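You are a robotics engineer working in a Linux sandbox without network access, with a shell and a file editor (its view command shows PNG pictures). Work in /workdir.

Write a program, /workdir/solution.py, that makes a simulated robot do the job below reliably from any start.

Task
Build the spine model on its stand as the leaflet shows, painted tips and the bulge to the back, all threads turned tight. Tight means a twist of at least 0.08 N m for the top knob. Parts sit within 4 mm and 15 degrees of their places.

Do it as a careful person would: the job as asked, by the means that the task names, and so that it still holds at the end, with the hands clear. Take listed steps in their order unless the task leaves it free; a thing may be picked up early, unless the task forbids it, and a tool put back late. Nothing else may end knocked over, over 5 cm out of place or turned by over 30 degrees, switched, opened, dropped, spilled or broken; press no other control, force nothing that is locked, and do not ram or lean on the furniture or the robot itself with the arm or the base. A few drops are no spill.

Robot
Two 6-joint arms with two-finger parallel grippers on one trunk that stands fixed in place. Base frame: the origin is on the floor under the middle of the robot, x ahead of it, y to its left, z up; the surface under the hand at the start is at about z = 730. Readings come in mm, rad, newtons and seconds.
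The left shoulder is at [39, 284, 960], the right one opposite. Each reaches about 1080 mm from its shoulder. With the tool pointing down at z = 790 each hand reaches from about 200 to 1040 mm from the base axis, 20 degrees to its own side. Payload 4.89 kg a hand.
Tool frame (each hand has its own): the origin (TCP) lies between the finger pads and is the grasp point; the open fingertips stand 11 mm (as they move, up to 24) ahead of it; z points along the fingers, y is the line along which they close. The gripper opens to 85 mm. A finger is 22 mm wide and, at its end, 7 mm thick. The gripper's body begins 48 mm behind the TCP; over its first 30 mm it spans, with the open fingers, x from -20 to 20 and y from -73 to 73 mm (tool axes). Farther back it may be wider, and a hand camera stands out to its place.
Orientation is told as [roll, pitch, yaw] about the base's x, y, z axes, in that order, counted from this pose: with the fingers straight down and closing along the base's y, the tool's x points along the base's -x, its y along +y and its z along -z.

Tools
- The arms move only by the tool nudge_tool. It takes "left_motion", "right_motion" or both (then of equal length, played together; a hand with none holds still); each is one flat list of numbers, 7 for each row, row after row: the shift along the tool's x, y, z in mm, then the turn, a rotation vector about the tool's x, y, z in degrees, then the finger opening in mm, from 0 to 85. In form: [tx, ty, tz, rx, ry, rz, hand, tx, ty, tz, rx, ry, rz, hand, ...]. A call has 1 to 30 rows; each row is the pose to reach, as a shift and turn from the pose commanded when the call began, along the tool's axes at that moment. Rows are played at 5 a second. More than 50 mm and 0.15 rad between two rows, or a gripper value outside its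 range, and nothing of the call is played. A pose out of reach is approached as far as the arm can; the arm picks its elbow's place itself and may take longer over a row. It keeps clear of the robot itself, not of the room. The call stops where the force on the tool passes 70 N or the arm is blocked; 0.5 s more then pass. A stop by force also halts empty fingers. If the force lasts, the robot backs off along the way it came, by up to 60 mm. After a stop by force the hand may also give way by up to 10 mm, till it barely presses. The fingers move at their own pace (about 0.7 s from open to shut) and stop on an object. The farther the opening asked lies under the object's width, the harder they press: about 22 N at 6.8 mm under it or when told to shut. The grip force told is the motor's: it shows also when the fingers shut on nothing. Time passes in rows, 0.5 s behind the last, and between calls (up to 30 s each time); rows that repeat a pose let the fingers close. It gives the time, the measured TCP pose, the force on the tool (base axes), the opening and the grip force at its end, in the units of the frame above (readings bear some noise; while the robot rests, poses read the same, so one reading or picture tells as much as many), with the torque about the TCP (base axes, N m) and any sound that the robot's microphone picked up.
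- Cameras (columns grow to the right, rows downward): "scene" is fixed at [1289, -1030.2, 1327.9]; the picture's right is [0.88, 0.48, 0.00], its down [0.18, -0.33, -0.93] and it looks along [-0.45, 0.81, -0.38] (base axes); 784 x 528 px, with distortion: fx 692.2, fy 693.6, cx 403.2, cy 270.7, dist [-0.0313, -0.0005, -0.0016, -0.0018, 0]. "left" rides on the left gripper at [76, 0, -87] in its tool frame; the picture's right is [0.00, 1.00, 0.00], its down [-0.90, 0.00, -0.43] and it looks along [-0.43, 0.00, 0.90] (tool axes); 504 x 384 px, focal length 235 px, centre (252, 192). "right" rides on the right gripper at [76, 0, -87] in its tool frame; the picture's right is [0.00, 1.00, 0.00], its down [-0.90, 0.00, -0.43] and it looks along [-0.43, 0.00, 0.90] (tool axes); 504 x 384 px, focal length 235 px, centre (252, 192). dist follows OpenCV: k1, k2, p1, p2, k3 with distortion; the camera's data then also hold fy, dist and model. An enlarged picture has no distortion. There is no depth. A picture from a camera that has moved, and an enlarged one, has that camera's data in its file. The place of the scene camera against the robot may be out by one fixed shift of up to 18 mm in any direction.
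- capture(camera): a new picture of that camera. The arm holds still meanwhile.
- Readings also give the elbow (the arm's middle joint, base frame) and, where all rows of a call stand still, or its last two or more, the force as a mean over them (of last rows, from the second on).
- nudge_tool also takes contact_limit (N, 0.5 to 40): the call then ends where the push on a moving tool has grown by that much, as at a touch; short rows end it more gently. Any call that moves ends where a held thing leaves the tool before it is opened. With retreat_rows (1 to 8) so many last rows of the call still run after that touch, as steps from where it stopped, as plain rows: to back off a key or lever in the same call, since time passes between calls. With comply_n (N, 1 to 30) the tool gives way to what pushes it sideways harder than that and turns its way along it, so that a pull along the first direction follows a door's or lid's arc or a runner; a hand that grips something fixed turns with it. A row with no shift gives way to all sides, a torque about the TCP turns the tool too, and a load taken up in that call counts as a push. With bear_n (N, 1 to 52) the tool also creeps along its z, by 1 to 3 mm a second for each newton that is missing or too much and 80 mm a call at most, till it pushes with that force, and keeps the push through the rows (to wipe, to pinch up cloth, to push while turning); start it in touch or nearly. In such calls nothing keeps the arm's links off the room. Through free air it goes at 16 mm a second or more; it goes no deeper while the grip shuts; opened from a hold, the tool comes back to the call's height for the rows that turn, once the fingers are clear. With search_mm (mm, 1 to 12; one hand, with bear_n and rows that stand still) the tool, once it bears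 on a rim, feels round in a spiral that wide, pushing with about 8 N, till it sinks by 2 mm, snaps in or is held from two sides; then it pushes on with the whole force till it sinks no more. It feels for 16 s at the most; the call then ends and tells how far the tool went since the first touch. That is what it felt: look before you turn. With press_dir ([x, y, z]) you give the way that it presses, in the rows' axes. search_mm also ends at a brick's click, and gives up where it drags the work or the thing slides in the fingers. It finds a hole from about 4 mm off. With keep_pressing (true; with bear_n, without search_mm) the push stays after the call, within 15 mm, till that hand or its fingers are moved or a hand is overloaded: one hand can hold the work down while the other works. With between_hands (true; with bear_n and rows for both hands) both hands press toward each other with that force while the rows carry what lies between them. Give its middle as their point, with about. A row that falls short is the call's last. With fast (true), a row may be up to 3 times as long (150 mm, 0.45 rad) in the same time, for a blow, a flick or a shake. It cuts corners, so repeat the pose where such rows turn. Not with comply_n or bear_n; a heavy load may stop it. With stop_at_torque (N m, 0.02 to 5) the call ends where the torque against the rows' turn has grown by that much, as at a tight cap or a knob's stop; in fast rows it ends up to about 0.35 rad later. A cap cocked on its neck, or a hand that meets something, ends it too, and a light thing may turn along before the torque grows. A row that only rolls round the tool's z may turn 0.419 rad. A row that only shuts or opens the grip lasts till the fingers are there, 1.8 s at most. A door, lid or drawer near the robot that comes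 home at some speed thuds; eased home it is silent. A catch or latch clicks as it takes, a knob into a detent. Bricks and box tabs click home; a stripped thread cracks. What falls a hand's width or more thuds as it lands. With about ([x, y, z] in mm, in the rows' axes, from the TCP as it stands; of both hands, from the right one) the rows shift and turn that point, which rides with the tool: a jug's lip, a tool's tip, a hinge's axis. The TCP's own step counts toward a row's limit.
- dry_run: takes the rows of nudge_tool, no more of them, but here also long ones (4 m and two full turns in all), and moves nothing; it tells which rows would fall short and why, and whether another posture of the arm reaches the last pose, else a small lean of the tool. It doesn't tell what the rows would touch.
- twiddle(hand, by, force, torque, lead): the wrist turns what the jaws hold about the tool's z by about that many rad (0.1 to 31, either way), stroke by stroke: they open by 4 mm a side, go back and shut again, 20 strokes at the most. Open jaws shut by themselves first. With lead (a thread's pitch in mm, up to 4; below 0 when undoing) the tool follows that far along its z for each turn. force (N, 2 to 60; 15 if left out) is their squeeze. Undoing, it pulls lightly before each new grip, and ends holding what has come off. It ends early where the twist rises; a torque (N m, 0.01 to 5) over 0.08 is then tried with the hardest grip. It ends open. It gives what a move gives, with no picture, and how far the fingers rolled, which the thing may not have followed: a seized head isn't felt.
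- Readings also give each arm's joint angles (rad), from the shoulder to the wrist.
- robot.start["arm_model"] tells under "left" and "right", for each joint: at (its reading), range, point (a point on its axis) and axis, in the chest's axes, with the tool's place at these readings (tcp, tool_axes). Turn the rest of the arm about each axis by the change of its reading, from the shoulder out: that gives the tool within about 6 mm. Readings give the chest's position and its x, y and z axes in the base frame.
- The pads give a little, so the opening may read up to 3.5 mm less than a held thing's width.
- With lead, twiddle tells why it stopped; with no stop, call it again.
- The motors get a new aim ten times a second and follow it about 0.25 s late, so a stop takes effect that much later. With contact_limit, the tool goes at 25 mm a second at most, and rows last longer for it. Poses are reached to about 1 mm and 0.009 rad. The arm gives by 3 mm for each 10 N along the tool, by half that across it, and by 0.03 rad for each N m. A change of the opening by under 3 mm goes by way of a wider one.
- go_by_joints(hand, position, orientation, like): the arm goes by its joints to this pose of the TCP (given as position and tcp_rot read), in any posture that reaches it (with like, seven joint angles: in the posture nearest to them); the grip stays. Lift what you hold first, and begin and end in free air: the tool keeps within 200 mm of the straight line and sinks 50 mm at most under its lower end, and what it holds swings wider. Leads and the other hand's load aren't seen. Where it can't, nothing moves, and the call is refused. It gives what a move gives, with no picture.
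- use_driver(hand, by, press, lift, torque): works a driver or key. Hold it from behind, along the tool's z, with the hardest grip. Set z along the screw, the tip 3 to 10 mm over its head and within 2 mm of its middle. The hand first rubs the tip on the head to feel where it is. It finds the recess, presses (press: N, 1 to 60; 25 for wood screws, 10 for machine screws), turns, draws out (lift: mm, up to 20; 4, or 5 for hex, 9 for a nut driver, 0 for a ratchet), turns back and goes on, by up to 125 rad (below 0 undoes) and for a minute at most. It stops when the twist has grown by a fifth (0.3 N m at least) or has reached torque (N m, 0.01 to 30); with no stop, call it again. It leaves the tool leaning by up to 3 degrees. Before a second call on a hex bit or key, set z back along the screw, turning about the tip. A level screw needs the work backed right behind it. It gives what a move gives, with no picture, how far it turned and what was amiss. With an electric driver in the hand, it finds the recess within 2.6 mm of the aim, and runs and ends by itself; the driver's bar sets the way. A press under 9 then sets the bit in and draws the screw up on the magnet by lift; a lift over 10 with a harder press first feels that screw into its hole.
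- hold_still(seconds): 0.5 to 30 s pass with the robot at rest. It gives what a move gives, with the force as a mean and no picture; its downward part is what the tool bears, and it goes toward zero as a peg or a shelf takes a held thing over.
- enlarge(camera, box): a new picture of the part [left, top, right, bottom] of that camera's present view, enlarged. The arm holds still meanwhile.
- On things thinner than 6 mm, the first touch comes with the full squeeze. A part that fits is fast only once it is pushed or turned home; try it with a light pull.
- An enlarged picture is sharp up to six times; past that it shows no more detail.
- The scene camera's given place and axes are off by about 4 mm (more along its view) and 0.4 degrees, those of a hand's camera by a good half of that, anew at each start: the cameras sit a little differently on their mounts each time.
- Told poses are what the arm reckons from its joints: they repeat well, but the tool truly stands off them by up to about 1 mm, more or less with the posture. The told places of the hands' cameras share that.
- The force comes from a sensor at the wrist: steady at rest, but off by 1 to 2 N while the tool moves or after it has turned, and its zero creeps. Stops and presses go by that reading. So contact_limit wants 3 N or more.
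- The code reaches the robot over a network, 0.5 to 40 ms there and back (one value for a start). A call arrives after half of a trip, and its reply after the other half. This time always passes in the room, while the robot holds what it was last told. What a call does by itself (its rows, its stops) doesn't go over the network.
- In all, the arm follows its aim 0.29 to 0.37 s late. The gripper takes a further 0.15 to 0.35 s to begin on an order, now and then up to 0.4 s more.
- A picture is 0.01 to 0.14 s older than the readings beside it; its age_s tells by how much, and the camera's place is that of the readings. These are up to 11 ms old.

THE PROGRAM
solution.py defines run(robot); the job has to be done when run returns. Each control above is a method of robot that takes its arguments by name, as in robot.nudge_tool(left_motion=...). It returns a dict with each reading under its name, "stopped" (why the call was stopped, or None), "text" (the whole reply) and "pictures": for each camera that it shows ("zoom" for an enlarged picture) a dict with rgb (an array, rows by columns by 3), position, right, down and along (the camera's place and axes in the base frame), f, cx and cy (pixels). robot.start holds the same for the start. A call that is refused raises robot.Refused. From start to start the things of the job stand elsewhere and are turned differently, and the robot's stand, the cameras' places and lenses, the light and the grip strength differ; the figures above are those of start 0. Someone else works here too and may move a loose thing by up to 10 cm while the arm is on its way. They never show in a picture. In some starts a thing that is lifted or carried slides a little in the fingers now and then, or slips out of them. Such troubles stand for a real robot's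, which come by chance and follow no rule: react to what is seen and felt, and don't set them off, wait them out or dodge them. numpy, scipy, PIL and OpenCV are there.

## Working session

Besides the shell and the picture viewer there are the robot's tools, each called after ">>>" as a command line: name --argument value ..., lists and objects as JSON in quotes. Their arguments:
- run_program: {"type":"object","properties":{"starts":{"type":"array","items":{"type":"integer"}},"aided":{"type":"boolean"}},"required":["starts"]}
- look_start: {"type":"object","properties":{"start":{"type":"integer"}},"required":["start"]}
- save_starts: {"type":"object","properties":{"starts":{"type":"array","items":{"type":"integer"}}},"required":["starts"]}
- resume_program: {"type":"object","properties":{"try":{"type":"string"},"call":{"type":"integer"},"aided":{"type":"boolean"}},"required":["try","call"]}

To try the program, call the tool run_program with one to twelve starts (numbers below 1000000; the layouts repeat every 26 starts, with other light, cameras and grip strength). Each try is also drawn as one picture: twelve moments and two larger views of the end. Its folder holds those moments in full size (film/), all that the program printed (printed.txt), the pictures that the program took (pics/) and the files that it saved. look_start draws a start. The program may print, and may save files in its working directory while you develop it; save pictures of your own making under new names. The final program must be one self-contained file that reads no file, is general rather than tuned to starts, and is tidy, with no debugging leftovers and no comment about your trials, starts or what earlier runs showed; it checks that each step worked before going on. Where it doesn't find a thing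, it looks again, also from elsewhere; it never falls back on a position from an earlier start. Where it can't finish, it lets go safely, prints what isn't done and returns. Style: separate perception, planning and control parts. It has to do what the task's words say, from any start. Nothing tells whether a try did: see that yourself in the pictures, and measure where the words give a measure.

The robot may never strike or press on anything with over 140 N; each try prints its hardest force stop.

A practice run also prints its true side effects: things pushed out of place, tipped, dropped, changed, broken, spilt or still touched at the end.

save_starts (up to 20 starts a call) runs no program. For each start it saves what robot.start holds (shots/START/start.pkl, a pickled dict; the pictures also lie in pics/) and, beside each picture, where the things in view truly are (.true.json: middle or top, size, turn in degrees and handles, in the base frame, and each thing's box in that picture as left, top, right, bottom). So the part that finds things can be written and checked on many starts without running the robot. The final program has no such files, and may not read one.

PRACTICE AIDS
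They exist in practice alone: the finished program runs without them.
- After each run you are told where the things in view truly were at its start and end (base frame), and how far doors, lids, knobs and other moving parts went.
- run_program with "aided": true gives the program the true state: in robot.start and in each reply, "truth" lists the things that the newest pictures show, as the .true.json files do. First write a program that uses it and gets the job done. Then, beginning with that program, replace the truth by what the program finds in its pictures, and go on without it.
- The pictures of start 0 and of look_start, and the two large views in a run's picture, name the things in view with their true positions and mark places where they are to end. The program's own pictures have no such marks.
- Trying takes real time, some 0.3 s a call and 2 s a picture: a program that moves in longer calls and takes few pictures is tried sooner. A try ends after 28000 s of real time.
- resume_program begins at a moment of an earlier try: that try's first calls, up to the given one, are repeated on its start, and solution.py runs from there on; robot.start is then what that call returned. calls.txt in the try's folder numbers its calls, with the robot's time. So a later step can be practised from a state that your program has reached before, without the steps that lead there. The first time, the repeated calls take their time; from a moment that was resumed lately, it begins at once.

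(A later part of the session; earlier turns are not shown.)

```bash
cd /workdir; W=260 dev/lg 015_start3 "held up" 8 6; echo =====; W=260 dev/lg 015_start14 "held up" 8 6; echo ====; dev/lg 015_start13 "not close" 14 8;  echo ====; dev/lg 015_start2 "did not go" 22 0; grep -E "tight|knob \[" runs/015_start2/log.txt | cut -c1-40 | tr '\n' ';'
```

```text
562 r 1 [600.1 -73.6 790.6] [2.3 -1.0 0.6] 54.0  
563 r 12 {cl: 5} [600.1 -73.4 756.2] [-0.5 0.1 0.7] 54.0  
564 r 1 [600.1 -73.5 756.3] [-0.2 0.7 0.9] 39.9  
566 r 4 [599.7 -73.7 810.8] [-0.4 0.0 -0.2] 39.9  
[566 t=894] thread
567 r 14 [696.1 -70.1 1019.0] [-2.1 0.2 1.1] 30.0 STOP 11 the held thing left the tool; the commanded pose is now the measured one thud
HEARD 567 thud
the right arm was held up on its way
[567 t=896] put_aside
[567 t=896] set_down [712.5  86.2 730. ] 60
568 r 10 [708.3 78.8 800.1] [-2.1 0.7 -0.4] 30.0  
the T12 (blue tip) slipped out of the fingers
not found
=====
176 l 1 [420.6 -32.8 789.0] [5.6 1.7 1.9] 64.4  
177 l 1 [420.2 -31.6 789.8] [5.6 1.5 1.7] 64.4  
178 l 12 {cl: 5} [420.7 -31.5 754.4] [0.1 -0.2 0.5] 64.4  
179 l 1 [420.7 -31.7 754.7] [0.6 -0.9 0.4] 50.2  
181 l 4 [420.8 -31.5 809.3] [0.1 0.4 -1.5] 50.2  
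[181 t=207] thread
182 l 12 [425.6 -33.4 821.9] [0.4 -0.2 0.4] 40.3 STOP 3 the held thing left the tool; the commanded pose is now the measured one 
the left arm was held up on its way
[182 t=208] put_aside
[182 t=208] set_down [417.5 -98.5 730. ] 100
183 l 4 [417.8 -105.0 798.9] [0.3 0.2 0.0] 40.3  
the L5 (red tip) slipped out of the fingers
not found
====
536 r 1 [660.1 177.6 840.3] [0.5 -0.1 -0.1] 85.2  
537 r 1 [660.3 177.4 840.2] [0.3 0.3 0.0] 85.2  
=> T11 (purple tip) [601.1 143.9 730. ] 37 0.52
[538 t=891] take right T11 (purple tip) [601.1 143.9 730. ] 37 0.52 turn 0 lean 40
539 r 1 [660.3 177.4 840.2] [0.4 0.0 0.3] 52.4  
540 r 8 [595.0 139.4 800.5] [0.0 1.2 -0.5] 52.4  
541 r 2 [593.9 139.1 790.1] [0.4 1.0 -0.4] 52.4  
542 r 1 [594.9 138.5 791.2] [0.0 1.1 -0.3] 52.4  
543 r 1 [594.8 138.7 790.9] [-0.2 1.2 -0.6] 52.4  
544 r 12 {cl: 5} [594.6 139.7 755.4] [-0.3 0.3 0.5] 52.4  
545 r 1 [594.5 139.7 755.4] [-0.3 0.1 0.6] 28.4  
546 r 1 [594.5 139.7 755.4] [-0.3 0.1 0.8] 52.4  
547 r 3 [594.9 139.8 800.5] [0.0 0.2 0.1] 52.4  
the fingers did not close on the T11 (purple tip)
[547 t=905] inspect right T11 (purple tip) [601.1 143.9 730. ] 37 0.52 turn 0 lean 40
548 r 8 [660.3 181.4 839.7] [0.6 -1.2 0.5] 52.4  
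549 r 1 [660.3 181.4 839.8] [1.1 -1.8 0.8] 85.2  
550 r 1 [660.3 181.4 839.7] [0.7 -1.5 0.5] 85.2  
551 r 1 [660.5 180.2 840.6] [0.6 -1.5 1.1] 85.2  
552 r 1 [660.4 181.2 839.7] [0.7 -1.3 0.8] 85.2  
====
266 l 12 {cl: 5} [465.3 111.0 755.4] [-0.5 -0.3 -0.3] 62.4  
267 l 1 [465.4 111.0 755.6] [-0.1 0.1 0.3] 48.0  
269 l 4 [465.1 111.3 810.1] [-0.5 0.1 -1.6] 48.0  
[269 t=384] thread
270 l 24 [652.6 2.4 1100.5] [-0.7 0.5 1.1] 48.0  
271 l 10 [744.9 16.3 1120.2] [-1.1 0.6 3.1] 48.0  
273 l 2 [745.6 15.2 1107.4] [-1.3 1.1 3.0] 48.0  
274 l 1 [745.5 16.3 1106.9] [-1.4 0.8 3.2] 48.0  
275 l 1 [745.5 15.4 1106.6] [-1.4 0.8 3.0] 48.0  
276 l 26 {cl: 4} [744.9 15.3 1085.2] [-0.2 -0.7 -0.6] 48.0 STOP 24 
277 l 5 [745.4 15.4 1107.1] [0.0 0.4 -0.8] 48.0  
278 l 1 [744.0 17.1 1107.2] [0.6 0.3 -0.5] 48.0  
279 l 27 {cl: 4} [743.6 16.5 1092.0] [-0.9 -0.7 -0.5] 48.0 STOP 18 
280 l 3 [744.2 17.3 1107.3] [0.0 -0.2 -0.4] 48.0  
281 l 1 [746.8 14.2 1107.5] [-0.2 0.5 -0.5] 48.0  
282 l 1 [747.1 14.1 1106.2] [-0.2 -0.5 -0.3] 48.0  
283 l 1 [747.0 14.4 1107.1] [0.0 -0.4 -0.5] 48.0  
284 l 27 {cl: 4} [746.0 14.2 1083.9] [-0.9 0.0 0.8] 48.0 STOP 27 
285 l 5 [746.3 14.7 1106.8] [-0.3 0.6 -0.6] 48.0  
286 l 4 {cl: 12} [746.4 14.7 1121.2] [-0.2 -0.1 -0.4] 48.0  
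the L4 (orange tip) did not go down to its seat
[743 t=1222] inspect right knob [ 884.8 ;    => knob [ 883.7 -222.2  730. ] 28 0.;[750 t=1231] take right knob [ 883.7 -22;   knob [-1.12  1.68 -4.26];   tight 0.11 35 0.009999999999999995;   tight 0.24 35 0.009999999999999995;   tight 0.39 35 -0.020000000000000004;   tight 0.53 35 0.039999999999999994;   tight 0.66 35 0.010000000000000009;   tight 0.79 35 -0.04;   tight 0.89 35 0.03;   tight 0.99 35 -0.009999999999999995;   tight 1.15 35 -0.03;   tight 1.24 35 0.06;   tight 1.33 35 -0.009999999999999995;   tight 1.42 35 0.04000000000000001;   tight 1.59 35 -0.04000000000000001;   tight 1.68 35 0.020000000000000004;   tight 1.8 35 0.039999999999999994;   tight 1.89 35 0.03;   tight 1.95 35 0.010000000000000009;   tight 2.07 35 0.07;   tight 2.18 35 -0.009999999999999995;   tight 2.28 35 0.009999999999999995;   tight 2.37 35 0.0;   tight 2.48 35 -0.01999999999999999;   tight 2.6 35 0.020000000000000004;   tight 2.76 35 0.03;   tight 2.85 35 -0.01999999999999999;   tight 2.96 35 -0.009999999999999995;   tight 3.08 35 -0.03;   tight 3.22 35 -0.03;   tight 3.3 2 0.29000000000000004;
```

```bash
cd /workdir && wc -l src/*.py && cat src/a_kit.py && cat src/e_task.py
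```

```text
  189 src/a_kit.py
  424 src/b_perception.py
  453 src/c_planning.py
  254 src/d_control.py
  241 src/e_task.py
 1561 total
"""Builds the spine model on its stand.

Both hand cameras survey the table. Each part is then gripped from its front with the hand leaning
back, so that the bar passes in front of the gripper, is guided down the bar to its seat and let go.
A part that cannot be gripped that way where it lies is first moved, by either hand, to a free spot.
Last, the knob is screwed down.

Units are mm, rad, N and N m. A frame is a 4 x 4 matrix. The frame of a part has its origin in the
middle of the underside, x to the back and z up. A stance is a tool pose with a level closing line:
[x, y, z, heading, lean], the fingers pointing toward `heading`, `lean` away from straight down.
"""
import itertools
from dataclasses import dataclass, field

import cv2
import numpy as np
from scipy.sparse.csgraph import dijkstra
from scipy.spatial import cKDTree
from scipy.spatial.transform import Rotation

# ======================================================================================================
# Geometry
# ======================================================================================================

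DEG = np.pi / 180
TABLE_Z = 730.0
HANDS = ("left", "right")
SIDE = {"left": 1, "right": -1}
FINGERS_DOWN = np.diag([-1.0, 1.0, -1.0, 1.0])


def frame(x=0.0, y=0.0, z=0.0, yaw=0.0, pitch=0.0):
    """The frame at (x, y, z), turned about z and then about its own y. Arrays give arrays of frames."""
    x, y, z, yaw, pitch = np.broadcast_arrays(x, y, z, yaw, pitch)
    c, s, cp, sp, zero = np.cos(yaw), np.sin(yaw), np.cos(pitch), np.sin(pitch), np.zeros(x.shape)
    rows = [[c * cp, -s, c * sp, x], [s * cp, c, s * sp, y], [-sp, zero, cp, z], [zero, zero, zero, zero + 1]]
    return np.moveaxis(np.array(rows, float), (0, 1), (-2, -1))


def frame_of(axes, position):
    result = np.eye(4)
    result[:3, :3], result[:3, 3] = axes, position
    return result


def apply(frames, points):
    """Points (n x 3) given in a frame, or in each of several, as seen from outside."""
    return np.asarray(points, float) @ np.swapaxes(frames[..., :3, :3], -1, -2) + frames[..., None, :3, 3]


def point_in(one_frame, x=0.0, y=0.0, z=0.0):
    return apply(one_frame, [[x, y, z]])[0]


def inverse(frames):
    return np.linalg.inv(frames)


def unit(vectors):
    vectors = np.asarray(vectors, float)
    return vectors / np.maximum(np.linalg.norm(vectors, axis=-1, keepdims=True), 1e-12)


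def wrap(angle):
    return (angle + np.pi) % (2 * np.pi) - np.pi


def yaw_of(frames):
    return np.arctan2(-frames[..., 0, 1], frames[..., 1, 1])


def tool_frame(stances):
    x, y, z, heading, lean = np.moveaxis(np.asarray(stances, float), -1, 0)
    return frame(x, y, z, heading, -lean) @ FINGERS_DOWN


def stance_of(tools):
    lean = np.arctan2(-tools[..., 2, 0], -tools[..., 2, 2])
    return np.stack([tools[..., 0, 3], tools[..., 1, 3], tools[..., 2, 3], yaw_of(tools), lean], -1)


def raised(frames, by):
    return frame(z=by) @ frames


def turn_between(a, b):
    """The rotation vector, in the axes of frame a, that turns a into b."""
    return Rotation.from_matrix(a[:3, :3].T @ b[:3, :3]).as_rotvec()


def blend(a, b, share):
    turn = Rotation.from_rotvec(turn_between(a, b) * share).as_matrix()
    return frame_of(a[:3, :3] @ turn, a[:3, 3] + share * (b[:3, 3] - a[:3, 3]))


def distance(a, b):
    return float(np.linalg.norm(a[:3, 3] - b[:3, 3]))


# ======================================================================================================
# The kit
# ======================================================================================================

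@dataclass(frozen=True)
class Kind:
    name: str
    finish: str             # the colour of its top face
    depth: float            # of the round body, front to back
    width: float
    height: float
    rim: float              # by how much the top face stands back from the outline
    symmetry: int = 1       # how many turns about z leave it as it was
    wedge: float = 0.0      # by how much the top face slopes to the back
    tip_hue: float = None   # of a vertebra's painted tip

    @property
    def is_vertebra(self):
        return self.tip_hue is not None

    @property
    def middle(self):
        """The frame halfway along the slot, with z along it."""
        return frame(pitch=self.wedge / 2) @ frame(z=self.height / 2)

    @property
    def top(self):
        return self.middle @ frame(z=self.height / 2, pitch=self.wedge / 2)


BLUE_DISC = Kind("blue disc", "blue", 32, 45, 10, 1.55, symmetry=2)
PINK_DISC = Kind("pink disc", "pink", 32, 45, 10, 1.55)
GREY_DISC = Kind("grey disc", "grey", 28, 37, 8, 1.3, symmetry=2)
KNOB = Kind("knob", "black", 27, 27, 15, 0, symmetry=12)
L5 = Kind("L5 (red tip)", "bone", 35, 50, 27, 0.6, wedge=8 * DEG, tip_hue=0 * DEG)
L4 = Kind("L4 (orange tip)", "bone", 35, 48, 27, 0.6, wedge=7 * DEG, tip_hue=21 * DEG)
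L3 = Kind("L3 (yellow tip)", "bone", 34, 46, 27, 0.6, wedge=6 * DEG, tip_hue=47 * DEG)
L2 = Kind("L2 (green tip)", "bone", 33, 44, 26, 0.6, wedge=4 * DEG, tip_hue=125 * DEG)
L1 = Kind("L1 (teal tip)", "bone", 32, 42, 25, 0.6, wedge=-1 * DEG, tip_hue=180 * DEG)
T12 = Kind("T12 (blue tip)", "bone", 30, 40, 23, 0.6, wedge=-4 * DEG, tip_hue=222 * DEG)
T11 = Kind("T11 (purple tip)", "bone", 29, 38, 21, 0.6, wedge=-4 * DEG, tip_hue=270 * DEG)
VERTEBRAE = (L5, L4, L3, L2, L1, T12, T11)
LEAFLET = (BLUE_DISC, L5, PINK_DISC, L4, BLUE_DISC, L3, BLUE_DISC, L2, BLUE_DISC, L1,
           GREY_DISC, T12, GREY_DISC, T11, GREY_DISC, KNOB)

SLOT = (3.0, 6.3)           # half sizes
SLOT_CHAMFER = 1.3
TIP_AT = (52.0, 0.0, 11.0)  # the middle of a vertebra's painted tip
KNOB_BOSS = 4.0             # the height of the narrow boss on which the knob stands
BAR = (2.25, 5.5)           # half sizes
STUD_RADIUS = 2.3
STUD_LENGTH = 12.0
THREAD_PITCH = 1.0
STAND_HEIGHT = 344.0        # the stand's frame lies at the tip of its stud, with x to the back
BASE = (80.0, 75.0)         # half sizes
BASE_TOP = frame(x=3.0, z=14.5 - STAND_HEIGHT)
NAME_PLATE = (10.2, 45.2)   # half sizes
NAME_PLATE_AT = frame(x=-56.0, z=14.5 - STAND_HEIGHT)
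SACRUM = ((0, -260, 20, 50), (0, -266, 22, 57), (4, -273, 21, 56), (16, -279, 18, 42), (28, -285, 15, 37),
          (37, -293, 14, 30), (45, -302, 13, 22), (50, -312, 10, 14))    # level sections: x, z and half sizes


def seat_depth(step):
    """How far down the bar, from the tip of the stud, the underside of a leaflet step's part ends up."""
    return STUD_LENGTH + sum(kind.height for kind in LEAFLET[step:-1])


def bar_frame(depth):
    """The bar's cross-section at a depth, in the stand's frame. It bends as the wedges of the stack do."""
    section, reached = frame(z=-min(depth, STUD_LENGTH)), STUD_LENGTH
    for kind in LEAFLET[-2::-1]:
        length = np.clip(depth - reached, 0, kind.height)
        half_bend = frame(pitch=-kind.wedge * length / kind.height / 2)
        section = section @ half_bend @ frame(z=-length) @ half_bend
        reached += kind.height
    return section @ frame(z=-max(depth - reached, 0))


def on_bar(kind, depth):
    """The frame of a part whose underside is at a depth on the bar (above it, if that is negative)."""
    return bar_frame(depth - kind.height / 2) @ inverse(kind.middle)


@dataclass(eq=False)
class Part:
    kind: Kind
    pose: np.ndarray
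    score: float = 0.0      # how well the pictures bear it out



# ======================================================================================================
# The job
# ======================================================================================================

STATIONS = ((400, 200, -5), (600, 130, 0), (770, 170, 15), (750, 400, 10))  # x, y to the hand's side, lean in degrees
TILES = ([20, 0, 290, 206], [214, 0, 484, 206])
ATTEMPTS = 10


class Builder:
    def __init__(self, robot):
        self.arms = {hand: Arm(robot, hand) for hand in HANDS}
        self.scene = None
        self.stand_for = {}     # the stand as each hand has measured it
        self.held = None        # the pick whose part is in a hand

    # ---- Moving about

    def fly(self, arm, tool):
        """Goes straight to a frame; for use above everything on the table."""
        arm.travel(stance_of(np.array([arm.aim, tool])))

    def go(self, arm, tool):
        """Goes to a frame by a free route, with the other arm parked."""
        for other in self.arms.values():
            if other is not arm and other.miss(parked(other.hand)) > 15:
                self.go(other, parked(other.hand))
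        carrying = self.held is not None and self.held.hand == arm.hand
        spheres = self.held.grip.spheres(loaded=True) if carrying else gripper_spheres(arm.opening)
        route = Space(arm.hand, self.scene.obstacles(), spheres).route(
            arm.aim, tool, lambda points: self.scene.inside_table(points) > (30 if carrying else -150))
        if route is None:
            raise Setback(f"the {arm.hand} arm has no free way")
        arm.travel(route, 30.0 if carrying else 40.0)

    # ---- Looking

    def survey(self):
        """Looks over the whole table with both hands and builds the scene from it."""
        views, tiles, points = [], [], []
        for arm in self.arms.values():
            arm.set_fingers(WIDE_OPEN)
            self.fly(arm, raised(arm.aim, SURVEY_Z - arm.aim[2, 3]))
            self.fly(arm, parked(arm.hand))
        for arm in self.arms.values():
            triples, enlarged, pads, side = [], [], [], SIDE[arm.hand]
            for x, y, lean in STATIONS:
                triples.append([])
                for back, out in ((40, 0), (0, 40), (0, 0)):
                    self.fly(arm, tool_frame([x - back, side * (y + out), SURVEY_Z, 0, lean * DEG]))
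                    triples[-1].append(arm.shoot())
                enlarged += [arm.shoot(box) for box in TILES]
                pads += arm.pad_pictures()
            self.fly(arm, parked(arm.hand))
            arm.calibrate(pads)
            tiles += [arm.picture(data) for data in enlarged]
            for triple in triples:
                *neighbours, view = (arm.picture(data) for data in triple)
                views.append(view)
                points.append(edge_points(view, neighbours))
        stand = find_stand(views, tiles)
        if stand is None:
            raise Setback("the stand was not found")
        points = np.concatenate(points)
        scene = Scene(table_outline(points), trunk_points(), stand)
        for part in best_sightings(tiles):
            scene.note(part)
        things = np.concatenate(standing_things(points, stand, scene.loose) + [np.zeros((0, 3))])
        scene.clutter = np.concatenate([scene.clutter, solid_under(things)])
        self.scene = scene

    def measure_stand(self, arm):
        """Finds the stud from close by, with the hand held as it will be for threading."""
        stand, pictures = self.scene.stand, []
        arm.set_fingers(WIDE_OPEN)
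        views = stand @ tool_frame([[0, 0, 48, turn * DEG, THREADING_LEAN] for turn in range(-60, 61, 10)])
        views = views[Space(arm.hand, self.scene.obstacles(), gripper_spheres(WIDE_OPEN)).is_free(views)]
        if len(views) < 5:
            raise Setback("the stud cannot be seen from enough sides")
        for view in views[[0, len(views) // 2, -1]]:
            self.go(arm, view)
            arm.settle(view)
            pictures.append(arm.close_up(point_in(stand, z=-12), 28))
        measured = fit_stud(pictures, stand)
        if measured is None:
            raise Setback("the stud was not found")
        self.stand_for[arm.hand] = measured

    def inspect(self, pick):
        """The part of a pick as its hand sees it from close by; None if it is no longer there."""
        arm, part = self.arms[pick.hand], pick.part
        middle = point_in(part.pose, 20 if part.kind.is_vertebra else 0, 0, 10)
        view = plan_look(arm.hand, self.scene, middle, pick.tool)
        if view is None:
            raise Setback(f"there is no place to see the {part.kind.name} from")
        self.go(arm, view)
        arm.set_fingers(WIDE_OPEN)
        arm.settle(view)
        self.scene.forget(part)
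        for seen in find_parts(arm.close_up(middle, 62)):
            self.scene.note(seen)
            if seen.kind is part.kind and distance(seen.pose, part.pose) < 25:
                return seen
        for seen in find_parts(arm.picture(arm.shoot())):
            self.scene.note(seen)
        return None

    # ---- Handling parts

    def take(self, pick):
        arm, grip = self.arms[pick.hand], pick.grip
        arm.set_fingers(grip.opening)
        self.go(arm, raised(pick.tool, HOVER))
        arm.settle(raised(pick.tool, HOVER - 10))
        if not arm.glide(pick.tool, 3.0, contact_limit=5) and arm.miss(pick.tool) > 2.5:
            arm.glide(raised(pick.tool, HOVER))
            raise Setback(f"the fingers met something on the way down to the {grip.kind.name}")
        arm.set_fingers(grip.width - SQUEEZE)
        if abs(arm.width - grip.width) > 3.5:
            arm.set_fingers(grip.opening)
            arm.glide(raised(pick.tool, HOVER))
            raise Setback(f"the fingers did not close on the {grip.kind.name}")
        self.in_hand = frame(*point_in(inverse(pick.tool) @ arm.pose) * [1, 0, 1])
        self.held = pick
        self.scene.forget(pick.part)
        self.before = arm.shoot([170, 160, 334, 340])
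        arm.glide(raised(pick.tool, HOVER + 10))
        arm.take_stock()
        self.check_grip()

    def check_grip(self):
        pick = self.held
        if self.arms[pick.hand].width < pick.grip.width - SQUEEZE + 2:
            self.held = None
            raise Setback(f"the {pick.part.kind.name} slipped out of the fingers")

    def set_down(self, spot):
        pick = self.held
        arm, tool = self.arms[pick.hand], spot @ pick.grip.hold
        self.go(arm, raised(tool, HOVER))
        self.check_grip()
        arm.settle(raised(tool, 25))
        if arm.glide(raised(tool, 4), 3.0, contact_limit=4):
            arm.glide(raised(tool, -2), 0.8, contact_limit=3)
        self.let_go()
        self.scene.note(Part(pick.part.kind, spot))
        arm.glide(raised(tool, HOVER))
        arm.take_stock()

    def put_aside(self):
        """Sets the held part down on a free spot."""
        spot = plan_spot(self.scene, self.held)
        self.set_down(self.held.part.pose if spot is None else spot)

    # ---- Building

    def thread(self):
        """Guides the held part over the stud and down the bar, and lets go of it on its seat."""
        arm, kind, seat = self.arms[self.held.hand], self.held.part.kind, seat_depth(self.scene.stacked)
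        slide = Slide(arm, self.stand_for[arm.hand], kind, self.in_hand)
        self.go(arm, slide.tool(-ABOVE_STUD))
        self.check_grip()
        self.after = arm.shoot([170, 160, 334, 340])
        if not (slide.enter() and slide.lower(seat)):
            slide.leave()
            del self.stand_for[arm.hand]
            self.check_grip()
            raise Setback(f"the {kind.name} did not go down to its seat")
        self.check_grip()
        self.let_go()
        arm.glide(withdrawn(arm.aim), 10.0)
        arm.take_stock()

    def screw_on(self):
        """Sets the held knob on the stud and turns it tight."""
        arm = self.arms[self.held.hand]
        screwing = Screwing(arm, plan_stroke(arm.hand, self.scene), point_in(self.stand_for[arm.hand]))
        self.go(arm, screwing.tool(-ABOVE_STUD))
        self.check_grip()
        self.after = arm.shoot([170, 160, 334, 340])
        if not screwing.enter():
            screwing.leave()
            del self.stand_for[arm.hand]
            self.check_grip()
            raise Setback("the knob did not go onto the stud")
        self.held = None
        is_tight = screwing.run_down()
        screwing.leave()
        if not is_tight:
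            raise Setback("the knob did not become tight")

    def let_go(self):
        self.arms[self.held.hand].set_fingers(self.held.grip.opening)
        self.held = None

    def advance(self):
        """Puts the next part on the stand, or brings that a step nearer."""
        kind = LEAFLET[self.scene.stacked]
        parts = [part for part in self.scene.loose if part.kind is kind]
        if not parts:
            raise RuntimeError("not found")
        pick = plan_pick(self.scene, parts, HANDS)
        if pick is None:
            raise RuntimeError("no pick")
        if pick.spot is None and pick.hand not in self.stand_for:
            self.measure_stand(self.arms[pick.hand])
        part = self.inspect(pick)
        pick = part and plan_pick(self.scene, [part], [pick.hand])
        if pick is None:
            return
        self.take(pick)
        if pick.spot is not None:
            self.set_down(pick.spot)
            return
        self.screw_on() if kind is KNOB else self.thread()
        self.scene.stacked += 1

    def build(self):
        self.survey()
        for step in range(16):
            for _ in range(ATTEMPTS):
                try:
                    if self.held is not None:
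                        self.put_aside()
                    self.advance()
                except Setback as setback:
                    print(setback)
                except RuntimeError as e:
                    print(e)
                    return
                if self.scene.stacked > step:
                    break
            else:
                return
        for arm in self.arms.values():
            self.go(arm, parked(arm.hand))


def run(robot):
    Builder(robot).build()
```

```bash
cd /workdir && cat src/d_control.py
```

```text
# ======================================================================================================
# Control
# ======================================================================================================

ROWS_PER_CALL = 30
PICTURE_SIZE = np.array([504, 384])
PAD_BOXES = {-1: [100, 215, 200, 315], 1: [304, 215, 404, 315]}
SQUEEZE = 10.0              # how far under a part's width the fingers are told to close


class Setback(Exception):
    """A step did not go as planned; it may be tried again."""


def camera_of(data):
    return frame_of(np.array([data["right"], data["down"], data["along"]], float).T, data["position"])


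class Arm:
    """One arm with its gripper and camera."""

    def __init__(self, robot, hand):
        self.robot, self.hand, self.reading = robot, hand, robot.start
        self.aim = self.pose        # the pose last commanded, which rows are counted from
        self.opening = min(self.width, WIDE_OPEN)
        self.lens = self.shoot()
        self.mount = inverse(self.pose) @ camera_of(self.lens)
        self.camera_error = np.eye(4)

    @property
    def pose(self):
        turn = Rotation.from_euler("xyz", self.reading[f"{self.hand}_tcp_rot"]).as_matrix()
        return frame_of(turn, self.reading[f"{self.hand}_position"]) @ FINGERS_DOWN

    @property
    def force(self):
        return np.array(self.reading[f"{self.hand}_force"], float)

    @property
    def moment(self):
        return np.array(self.reading[f"{self.hand}_moment"], float)

    @property
    def width(self):
        return float(self.reading[f"{self.hand}_gripper_width"])

    # ---- Pictures

    def shoot(self, box=None):
        if box is None:
            return self.robot.capture(camera=self.hand)["pictures"][self.hand]
        return self.robot.enlarge(camera=self.hand, box=[int(edge) for edge in box])["pictures"]["zoom"]

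    def picture(self, data):
        return Picture(data, camera_of(data) @ self.camera_error)

    def close_up(self, point, radius):
        view = Picture(self.lens, self.pose @ self.mount)
        pixels = view.project(point + radius * np.concatenate([view.camera[:3, :3].T, -view.camera[:3, :3].T]))
        box = [*np.clip(pixels.min(0), 0, PICTURE_SIZE - 40), *np.clip(pixels.max(0), 40, PICTURE_SIZE)]
        return self.picture(self.shoot(box))

    def pad_pictures(self):
        shots = [(side, self.shoot(box)) for side, box in PAD_BOXES.items()]
        return [(side, Picture(data, inverse(self.pose) @ camera_of(data))) for side, data in shots]

    def calibrate(self, pad_pictures):
        self.camera_error = inverse(self.mount) @ mount_correction(pad_pictures) @ self.mount

    # ---- Motion

    def play(self, tools, **options):
        """Goes through tool frames, one a row. Tells whether it got to the end without a stop."""
        for first in range(0, len(tools), ROWS_PER_CALL):
            some, rows = list(tools[first:first + ROWS_PER_CALL]), []
            for tool in some:
                rows += [*point_in(inverse(self.aim) @ tool), *turn_between(self.aim, tool) / DEG, self.opening]
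            self.reading = self.robot.nudge_tool(**{f"{self.hand}_motion": [float(value) for value in rows]}, **options)
            if self.reading["stopped"]:
                passed = [blend(a, b, share) for a, b in zip([self.aim] + some, some) for share in np.linspace(0, 1, 9)]
                self.aim = min(passed, key=self.miss)
                return False
            self.aim = some[-1]
        return True

    def miss(self, tool):
        """How far the tool stands off a frame; a degree counts as a mm."""
        return distance(self.pose, tool) + np.linalg.norm(turn_between(self.pose, tool)) / DEG

    def glide(self, goal, step=15.0, **options):
        count = max(distance(self.aim, goal) / step, np.linalg.norm(turn_between(self.aim, goal)) / 0.12, 1)
        count = int(np.ceil(count))
        return self.play([blend(self.aim, goal, (row + 1) / count) for row in range(count)], **options)

    def take_stock(self):
        """In free air the tool is where it was told to be, which stops errors in the aim from adding up."""
        self.aim = frame_of(blend(self.aim, self.pose, 0.3)[:3, :3], self.pose[:3, 3])

    def travel(self, stances, step=40.0):
        """Moves through free air by straight steps in stance."""
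        for a, b in zip(stances, stances[1:]):
            count = int(max(np.linalg.norm(b[:3] - a[:3]) / step, np.linalg.norm(b[3:] - a[3:]) / 0.115)) + 1
            shares = np.r_[np.arange(0.5, count), count] / count
            if not self.play(tool_frame(a + shares[:, None] * (b - a))) or self.miss(self.aim) > 15:
                self.aim = self.pose
                raise Setback(f"the {self.hand} arm was held up on its way")
            self.take_stock()

    def settle(self, goal):
        """Goes the last short way to a frame in free air, as exactly as the arm can."""
        for _ in range(3):
            self.glide(goal, 8.0)
            self.take_stock()
            if distance(self.pose, goal) < 0.4:
                break

    def set_fingers(self, opening):
        if opening != self.opening:
            self.opening = opening
            self.play([self.aim])


class Slide:
    """A held part on its way down the bar."""

    def __init__(self, arm, stand, kind, in_hand):
        self.arm, self.stand, self.kind, self.in_hand = arm, stand, kind, in_hand
        self.shift = np.zeros(2)    # found by feel: to the stand's back and to its left

    def tool(self, depth):
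        return threading_pose(self.stand @ frame(*self.shift), self.kind, depth) @ self.in_hand

    @property
    def depth(self):
        depths = np.arange(-ABOVE_STUD - 10, seat_depth(0) + 20, 5.0)
        return float(np.interp(-self.arm.pose[2, 3], [-self.tool(depth)[2, 3] for depth in depths], depths))

    def move(self, depth, step, **options):
        start = self.depth
        depths = np.linspace(start, depth, int(abs(depth - start) / step) + 2)[1:]
        return self.arm.play([self.tool(each) for each in depths], **options)

    def enter(self):
        """Feels the slot over the stud and then over the bar's wider end. Tells whether it went on."""
        untried = [[2.5, -2.5, 5.0, -5.0], [2.0, -2.0]]
        while True:
            self.arm.settle(self.tool(-8))
            if self.move(STUD_LENGTH + 6, 1.0, contact_limit=4):
                return True
            axis = int(self.depth > STUD_LENGTH / 2)
            self.move(-8, 5.0)
            if not untried[axis]:
                return False
            self.shift[axis] = untried[axis].pop(0)

    def lower(self, seat):
        """Follows the bar, giving way to it. Tells whether the part came to rest at the depth of its seat."""
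        hitches = 0
        while self.depth < seat - 8 and hitches < 5:
            hitches += not self.move(min(self.depth + 45, seat - 6), 4.0, contact_limit=10)
            push = (self.arm.force @ self.stand[:3, :3])[:2]
            self.shift += np.sign(push) * np.clip(0.25 * (np.abs(push) - 1.5), 0, 1.2)
        touched = not self.move(seat + 6, 0.7, contact_limit=4)
        print("   seat", touched, round(self.depth - seat, 1), self.shift.round(1), hitches)
        return touched and abs(self.depth - seat) < 4

    def leave(self):
        for _ in range(4):
            if self.move(-ABOVE_STUD, 4.0, contact_limit=12):
                break
        self.arm.take_stock()


class Screwing:
    """The knob on its way down the stud."""
    LOOSE, FIRM = KNOB.width + 10, KNOB.width - 6.5   # the firm grip slips before the thread could strip
    SEATED_TWIST, TIGHT_TWIST = 0.11, 0.2
    LEAST_TURNS, MOST_TURNS = 3, 14

    def __init__(self, arm, stroke, stud):
        self.arm, self.stroke, self.stud = arm, stroke, stud
        self.first_depth, self.turns = 0.0, 0.0

    def tool(self, depth, turned=0.0):
        return self.stroke.tool(self.stud, depth, turned)

    def following(self, turned):
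        """The tool's frame so far into a stroke, as deep as the knob has come by then."""
        depth = self.first_depth + THREAD_PITCH * (self.turns + turned / (2 * np.pi))
        return self.tool(np.minimum(depth, STUD_LENGTH - 0.5), turned)

    @property
    def offset(self):
        """From the stud's tip to the underside of the held knob."""
        return point_in(self.arm.pose) - point_in(self.tool(0.0))

    def enter(self):
        """Feels the knob's hole onto the stud. Tells whether it sank in."""
        arm = self.arm
        arm.settle(self.tool(-5))
        if arm.glide(self.tool(9), 0.6, contact_limit=3):
            return False
        if self.offset[2] > -3.5:
            arm.play([arm.aim] * 5, bear_n=5, search_mm=4, press_dir=[float(-axis) for axis in arm.aim[2, :3]])
            arm.aim = arm.pose
        self.first_depth = -self.offset[2]
        print("   knob", self.offset)
        self.stud = self.stud + self.offset * [0.4, 0.4, 0]
        return 3.5 < self.first_depth < 9

    def take_hold(self):
        arm = self.arm
        arm.set_fingers(self.LOOSE)
        turned = wrap(self.stroke.heading - yaw_of(arm.aim))
        arm.play(self.following(np.linspace(turned, 0, int(abs(turned) / 0.13) + 2)[1:]))
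        arm.take_stock()
        arm.settle(self.following(0.0))
        arm.set_fingers(self.FIRM)
        return abs(arm.width - KNOB.width) < 3.5

    def run_down(self):
        """Turns the knob stroke by stroke. Tells whether it ended tight, after as many turns as it should."""
        for _ in range(int(self.MOST_TURNS * 2 * np.pi / self.stroke.sweep)):
            if not self.take_hold():
                return False
            turned = np.linspace(0, self.stroke.sweep, round(self.stroke.sweep / (6 * DEG)) + 1)[1:]
            ran_free = self.arm.play(self.following(turned), stop_at_torque=self.SEATED_TWIST)
            self.turns += wrap(self.stroke.heading - yaw_of(self.arm.aim)) / (2 * np.pi)
            if not ran_free and self.tighten() >= self.SEATED_TWIST:
                return self.turns >= self.LEAST_TURNS
        return False

    def tighten(self):
        """Turns on in small steps till the knob resists firmly, and lets go. Gives the twist it held against."""
        arm = self.arm
        self.take_hold()
        arm.set_fingers(self.LOOSE)
        unloaded = arm.moment[2]
        arm.set_fingers(self.FIRM)
        for turned in np.arange(1, 45) * 0.8 * DEG:
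            arm.play([self.following(turned)])
            twist = arm.moment[2] - unloaded
            if twist >= self.TIGHT_TWIST:
                break
        held_against = arm.moment[2]
        arm.set_fingers(self.LOOSE)
        print("   tight", round(self.turns, 2), round(turned / DEG), held_against - arm.moment[2])
        return held_against - arm.moment[2]

    def leave(self):
        self.arm.glide(raised(self.arm.aim, ABOVE_STUD - self.offset[2]), 5.0)
        self.arm.take_stock()
```

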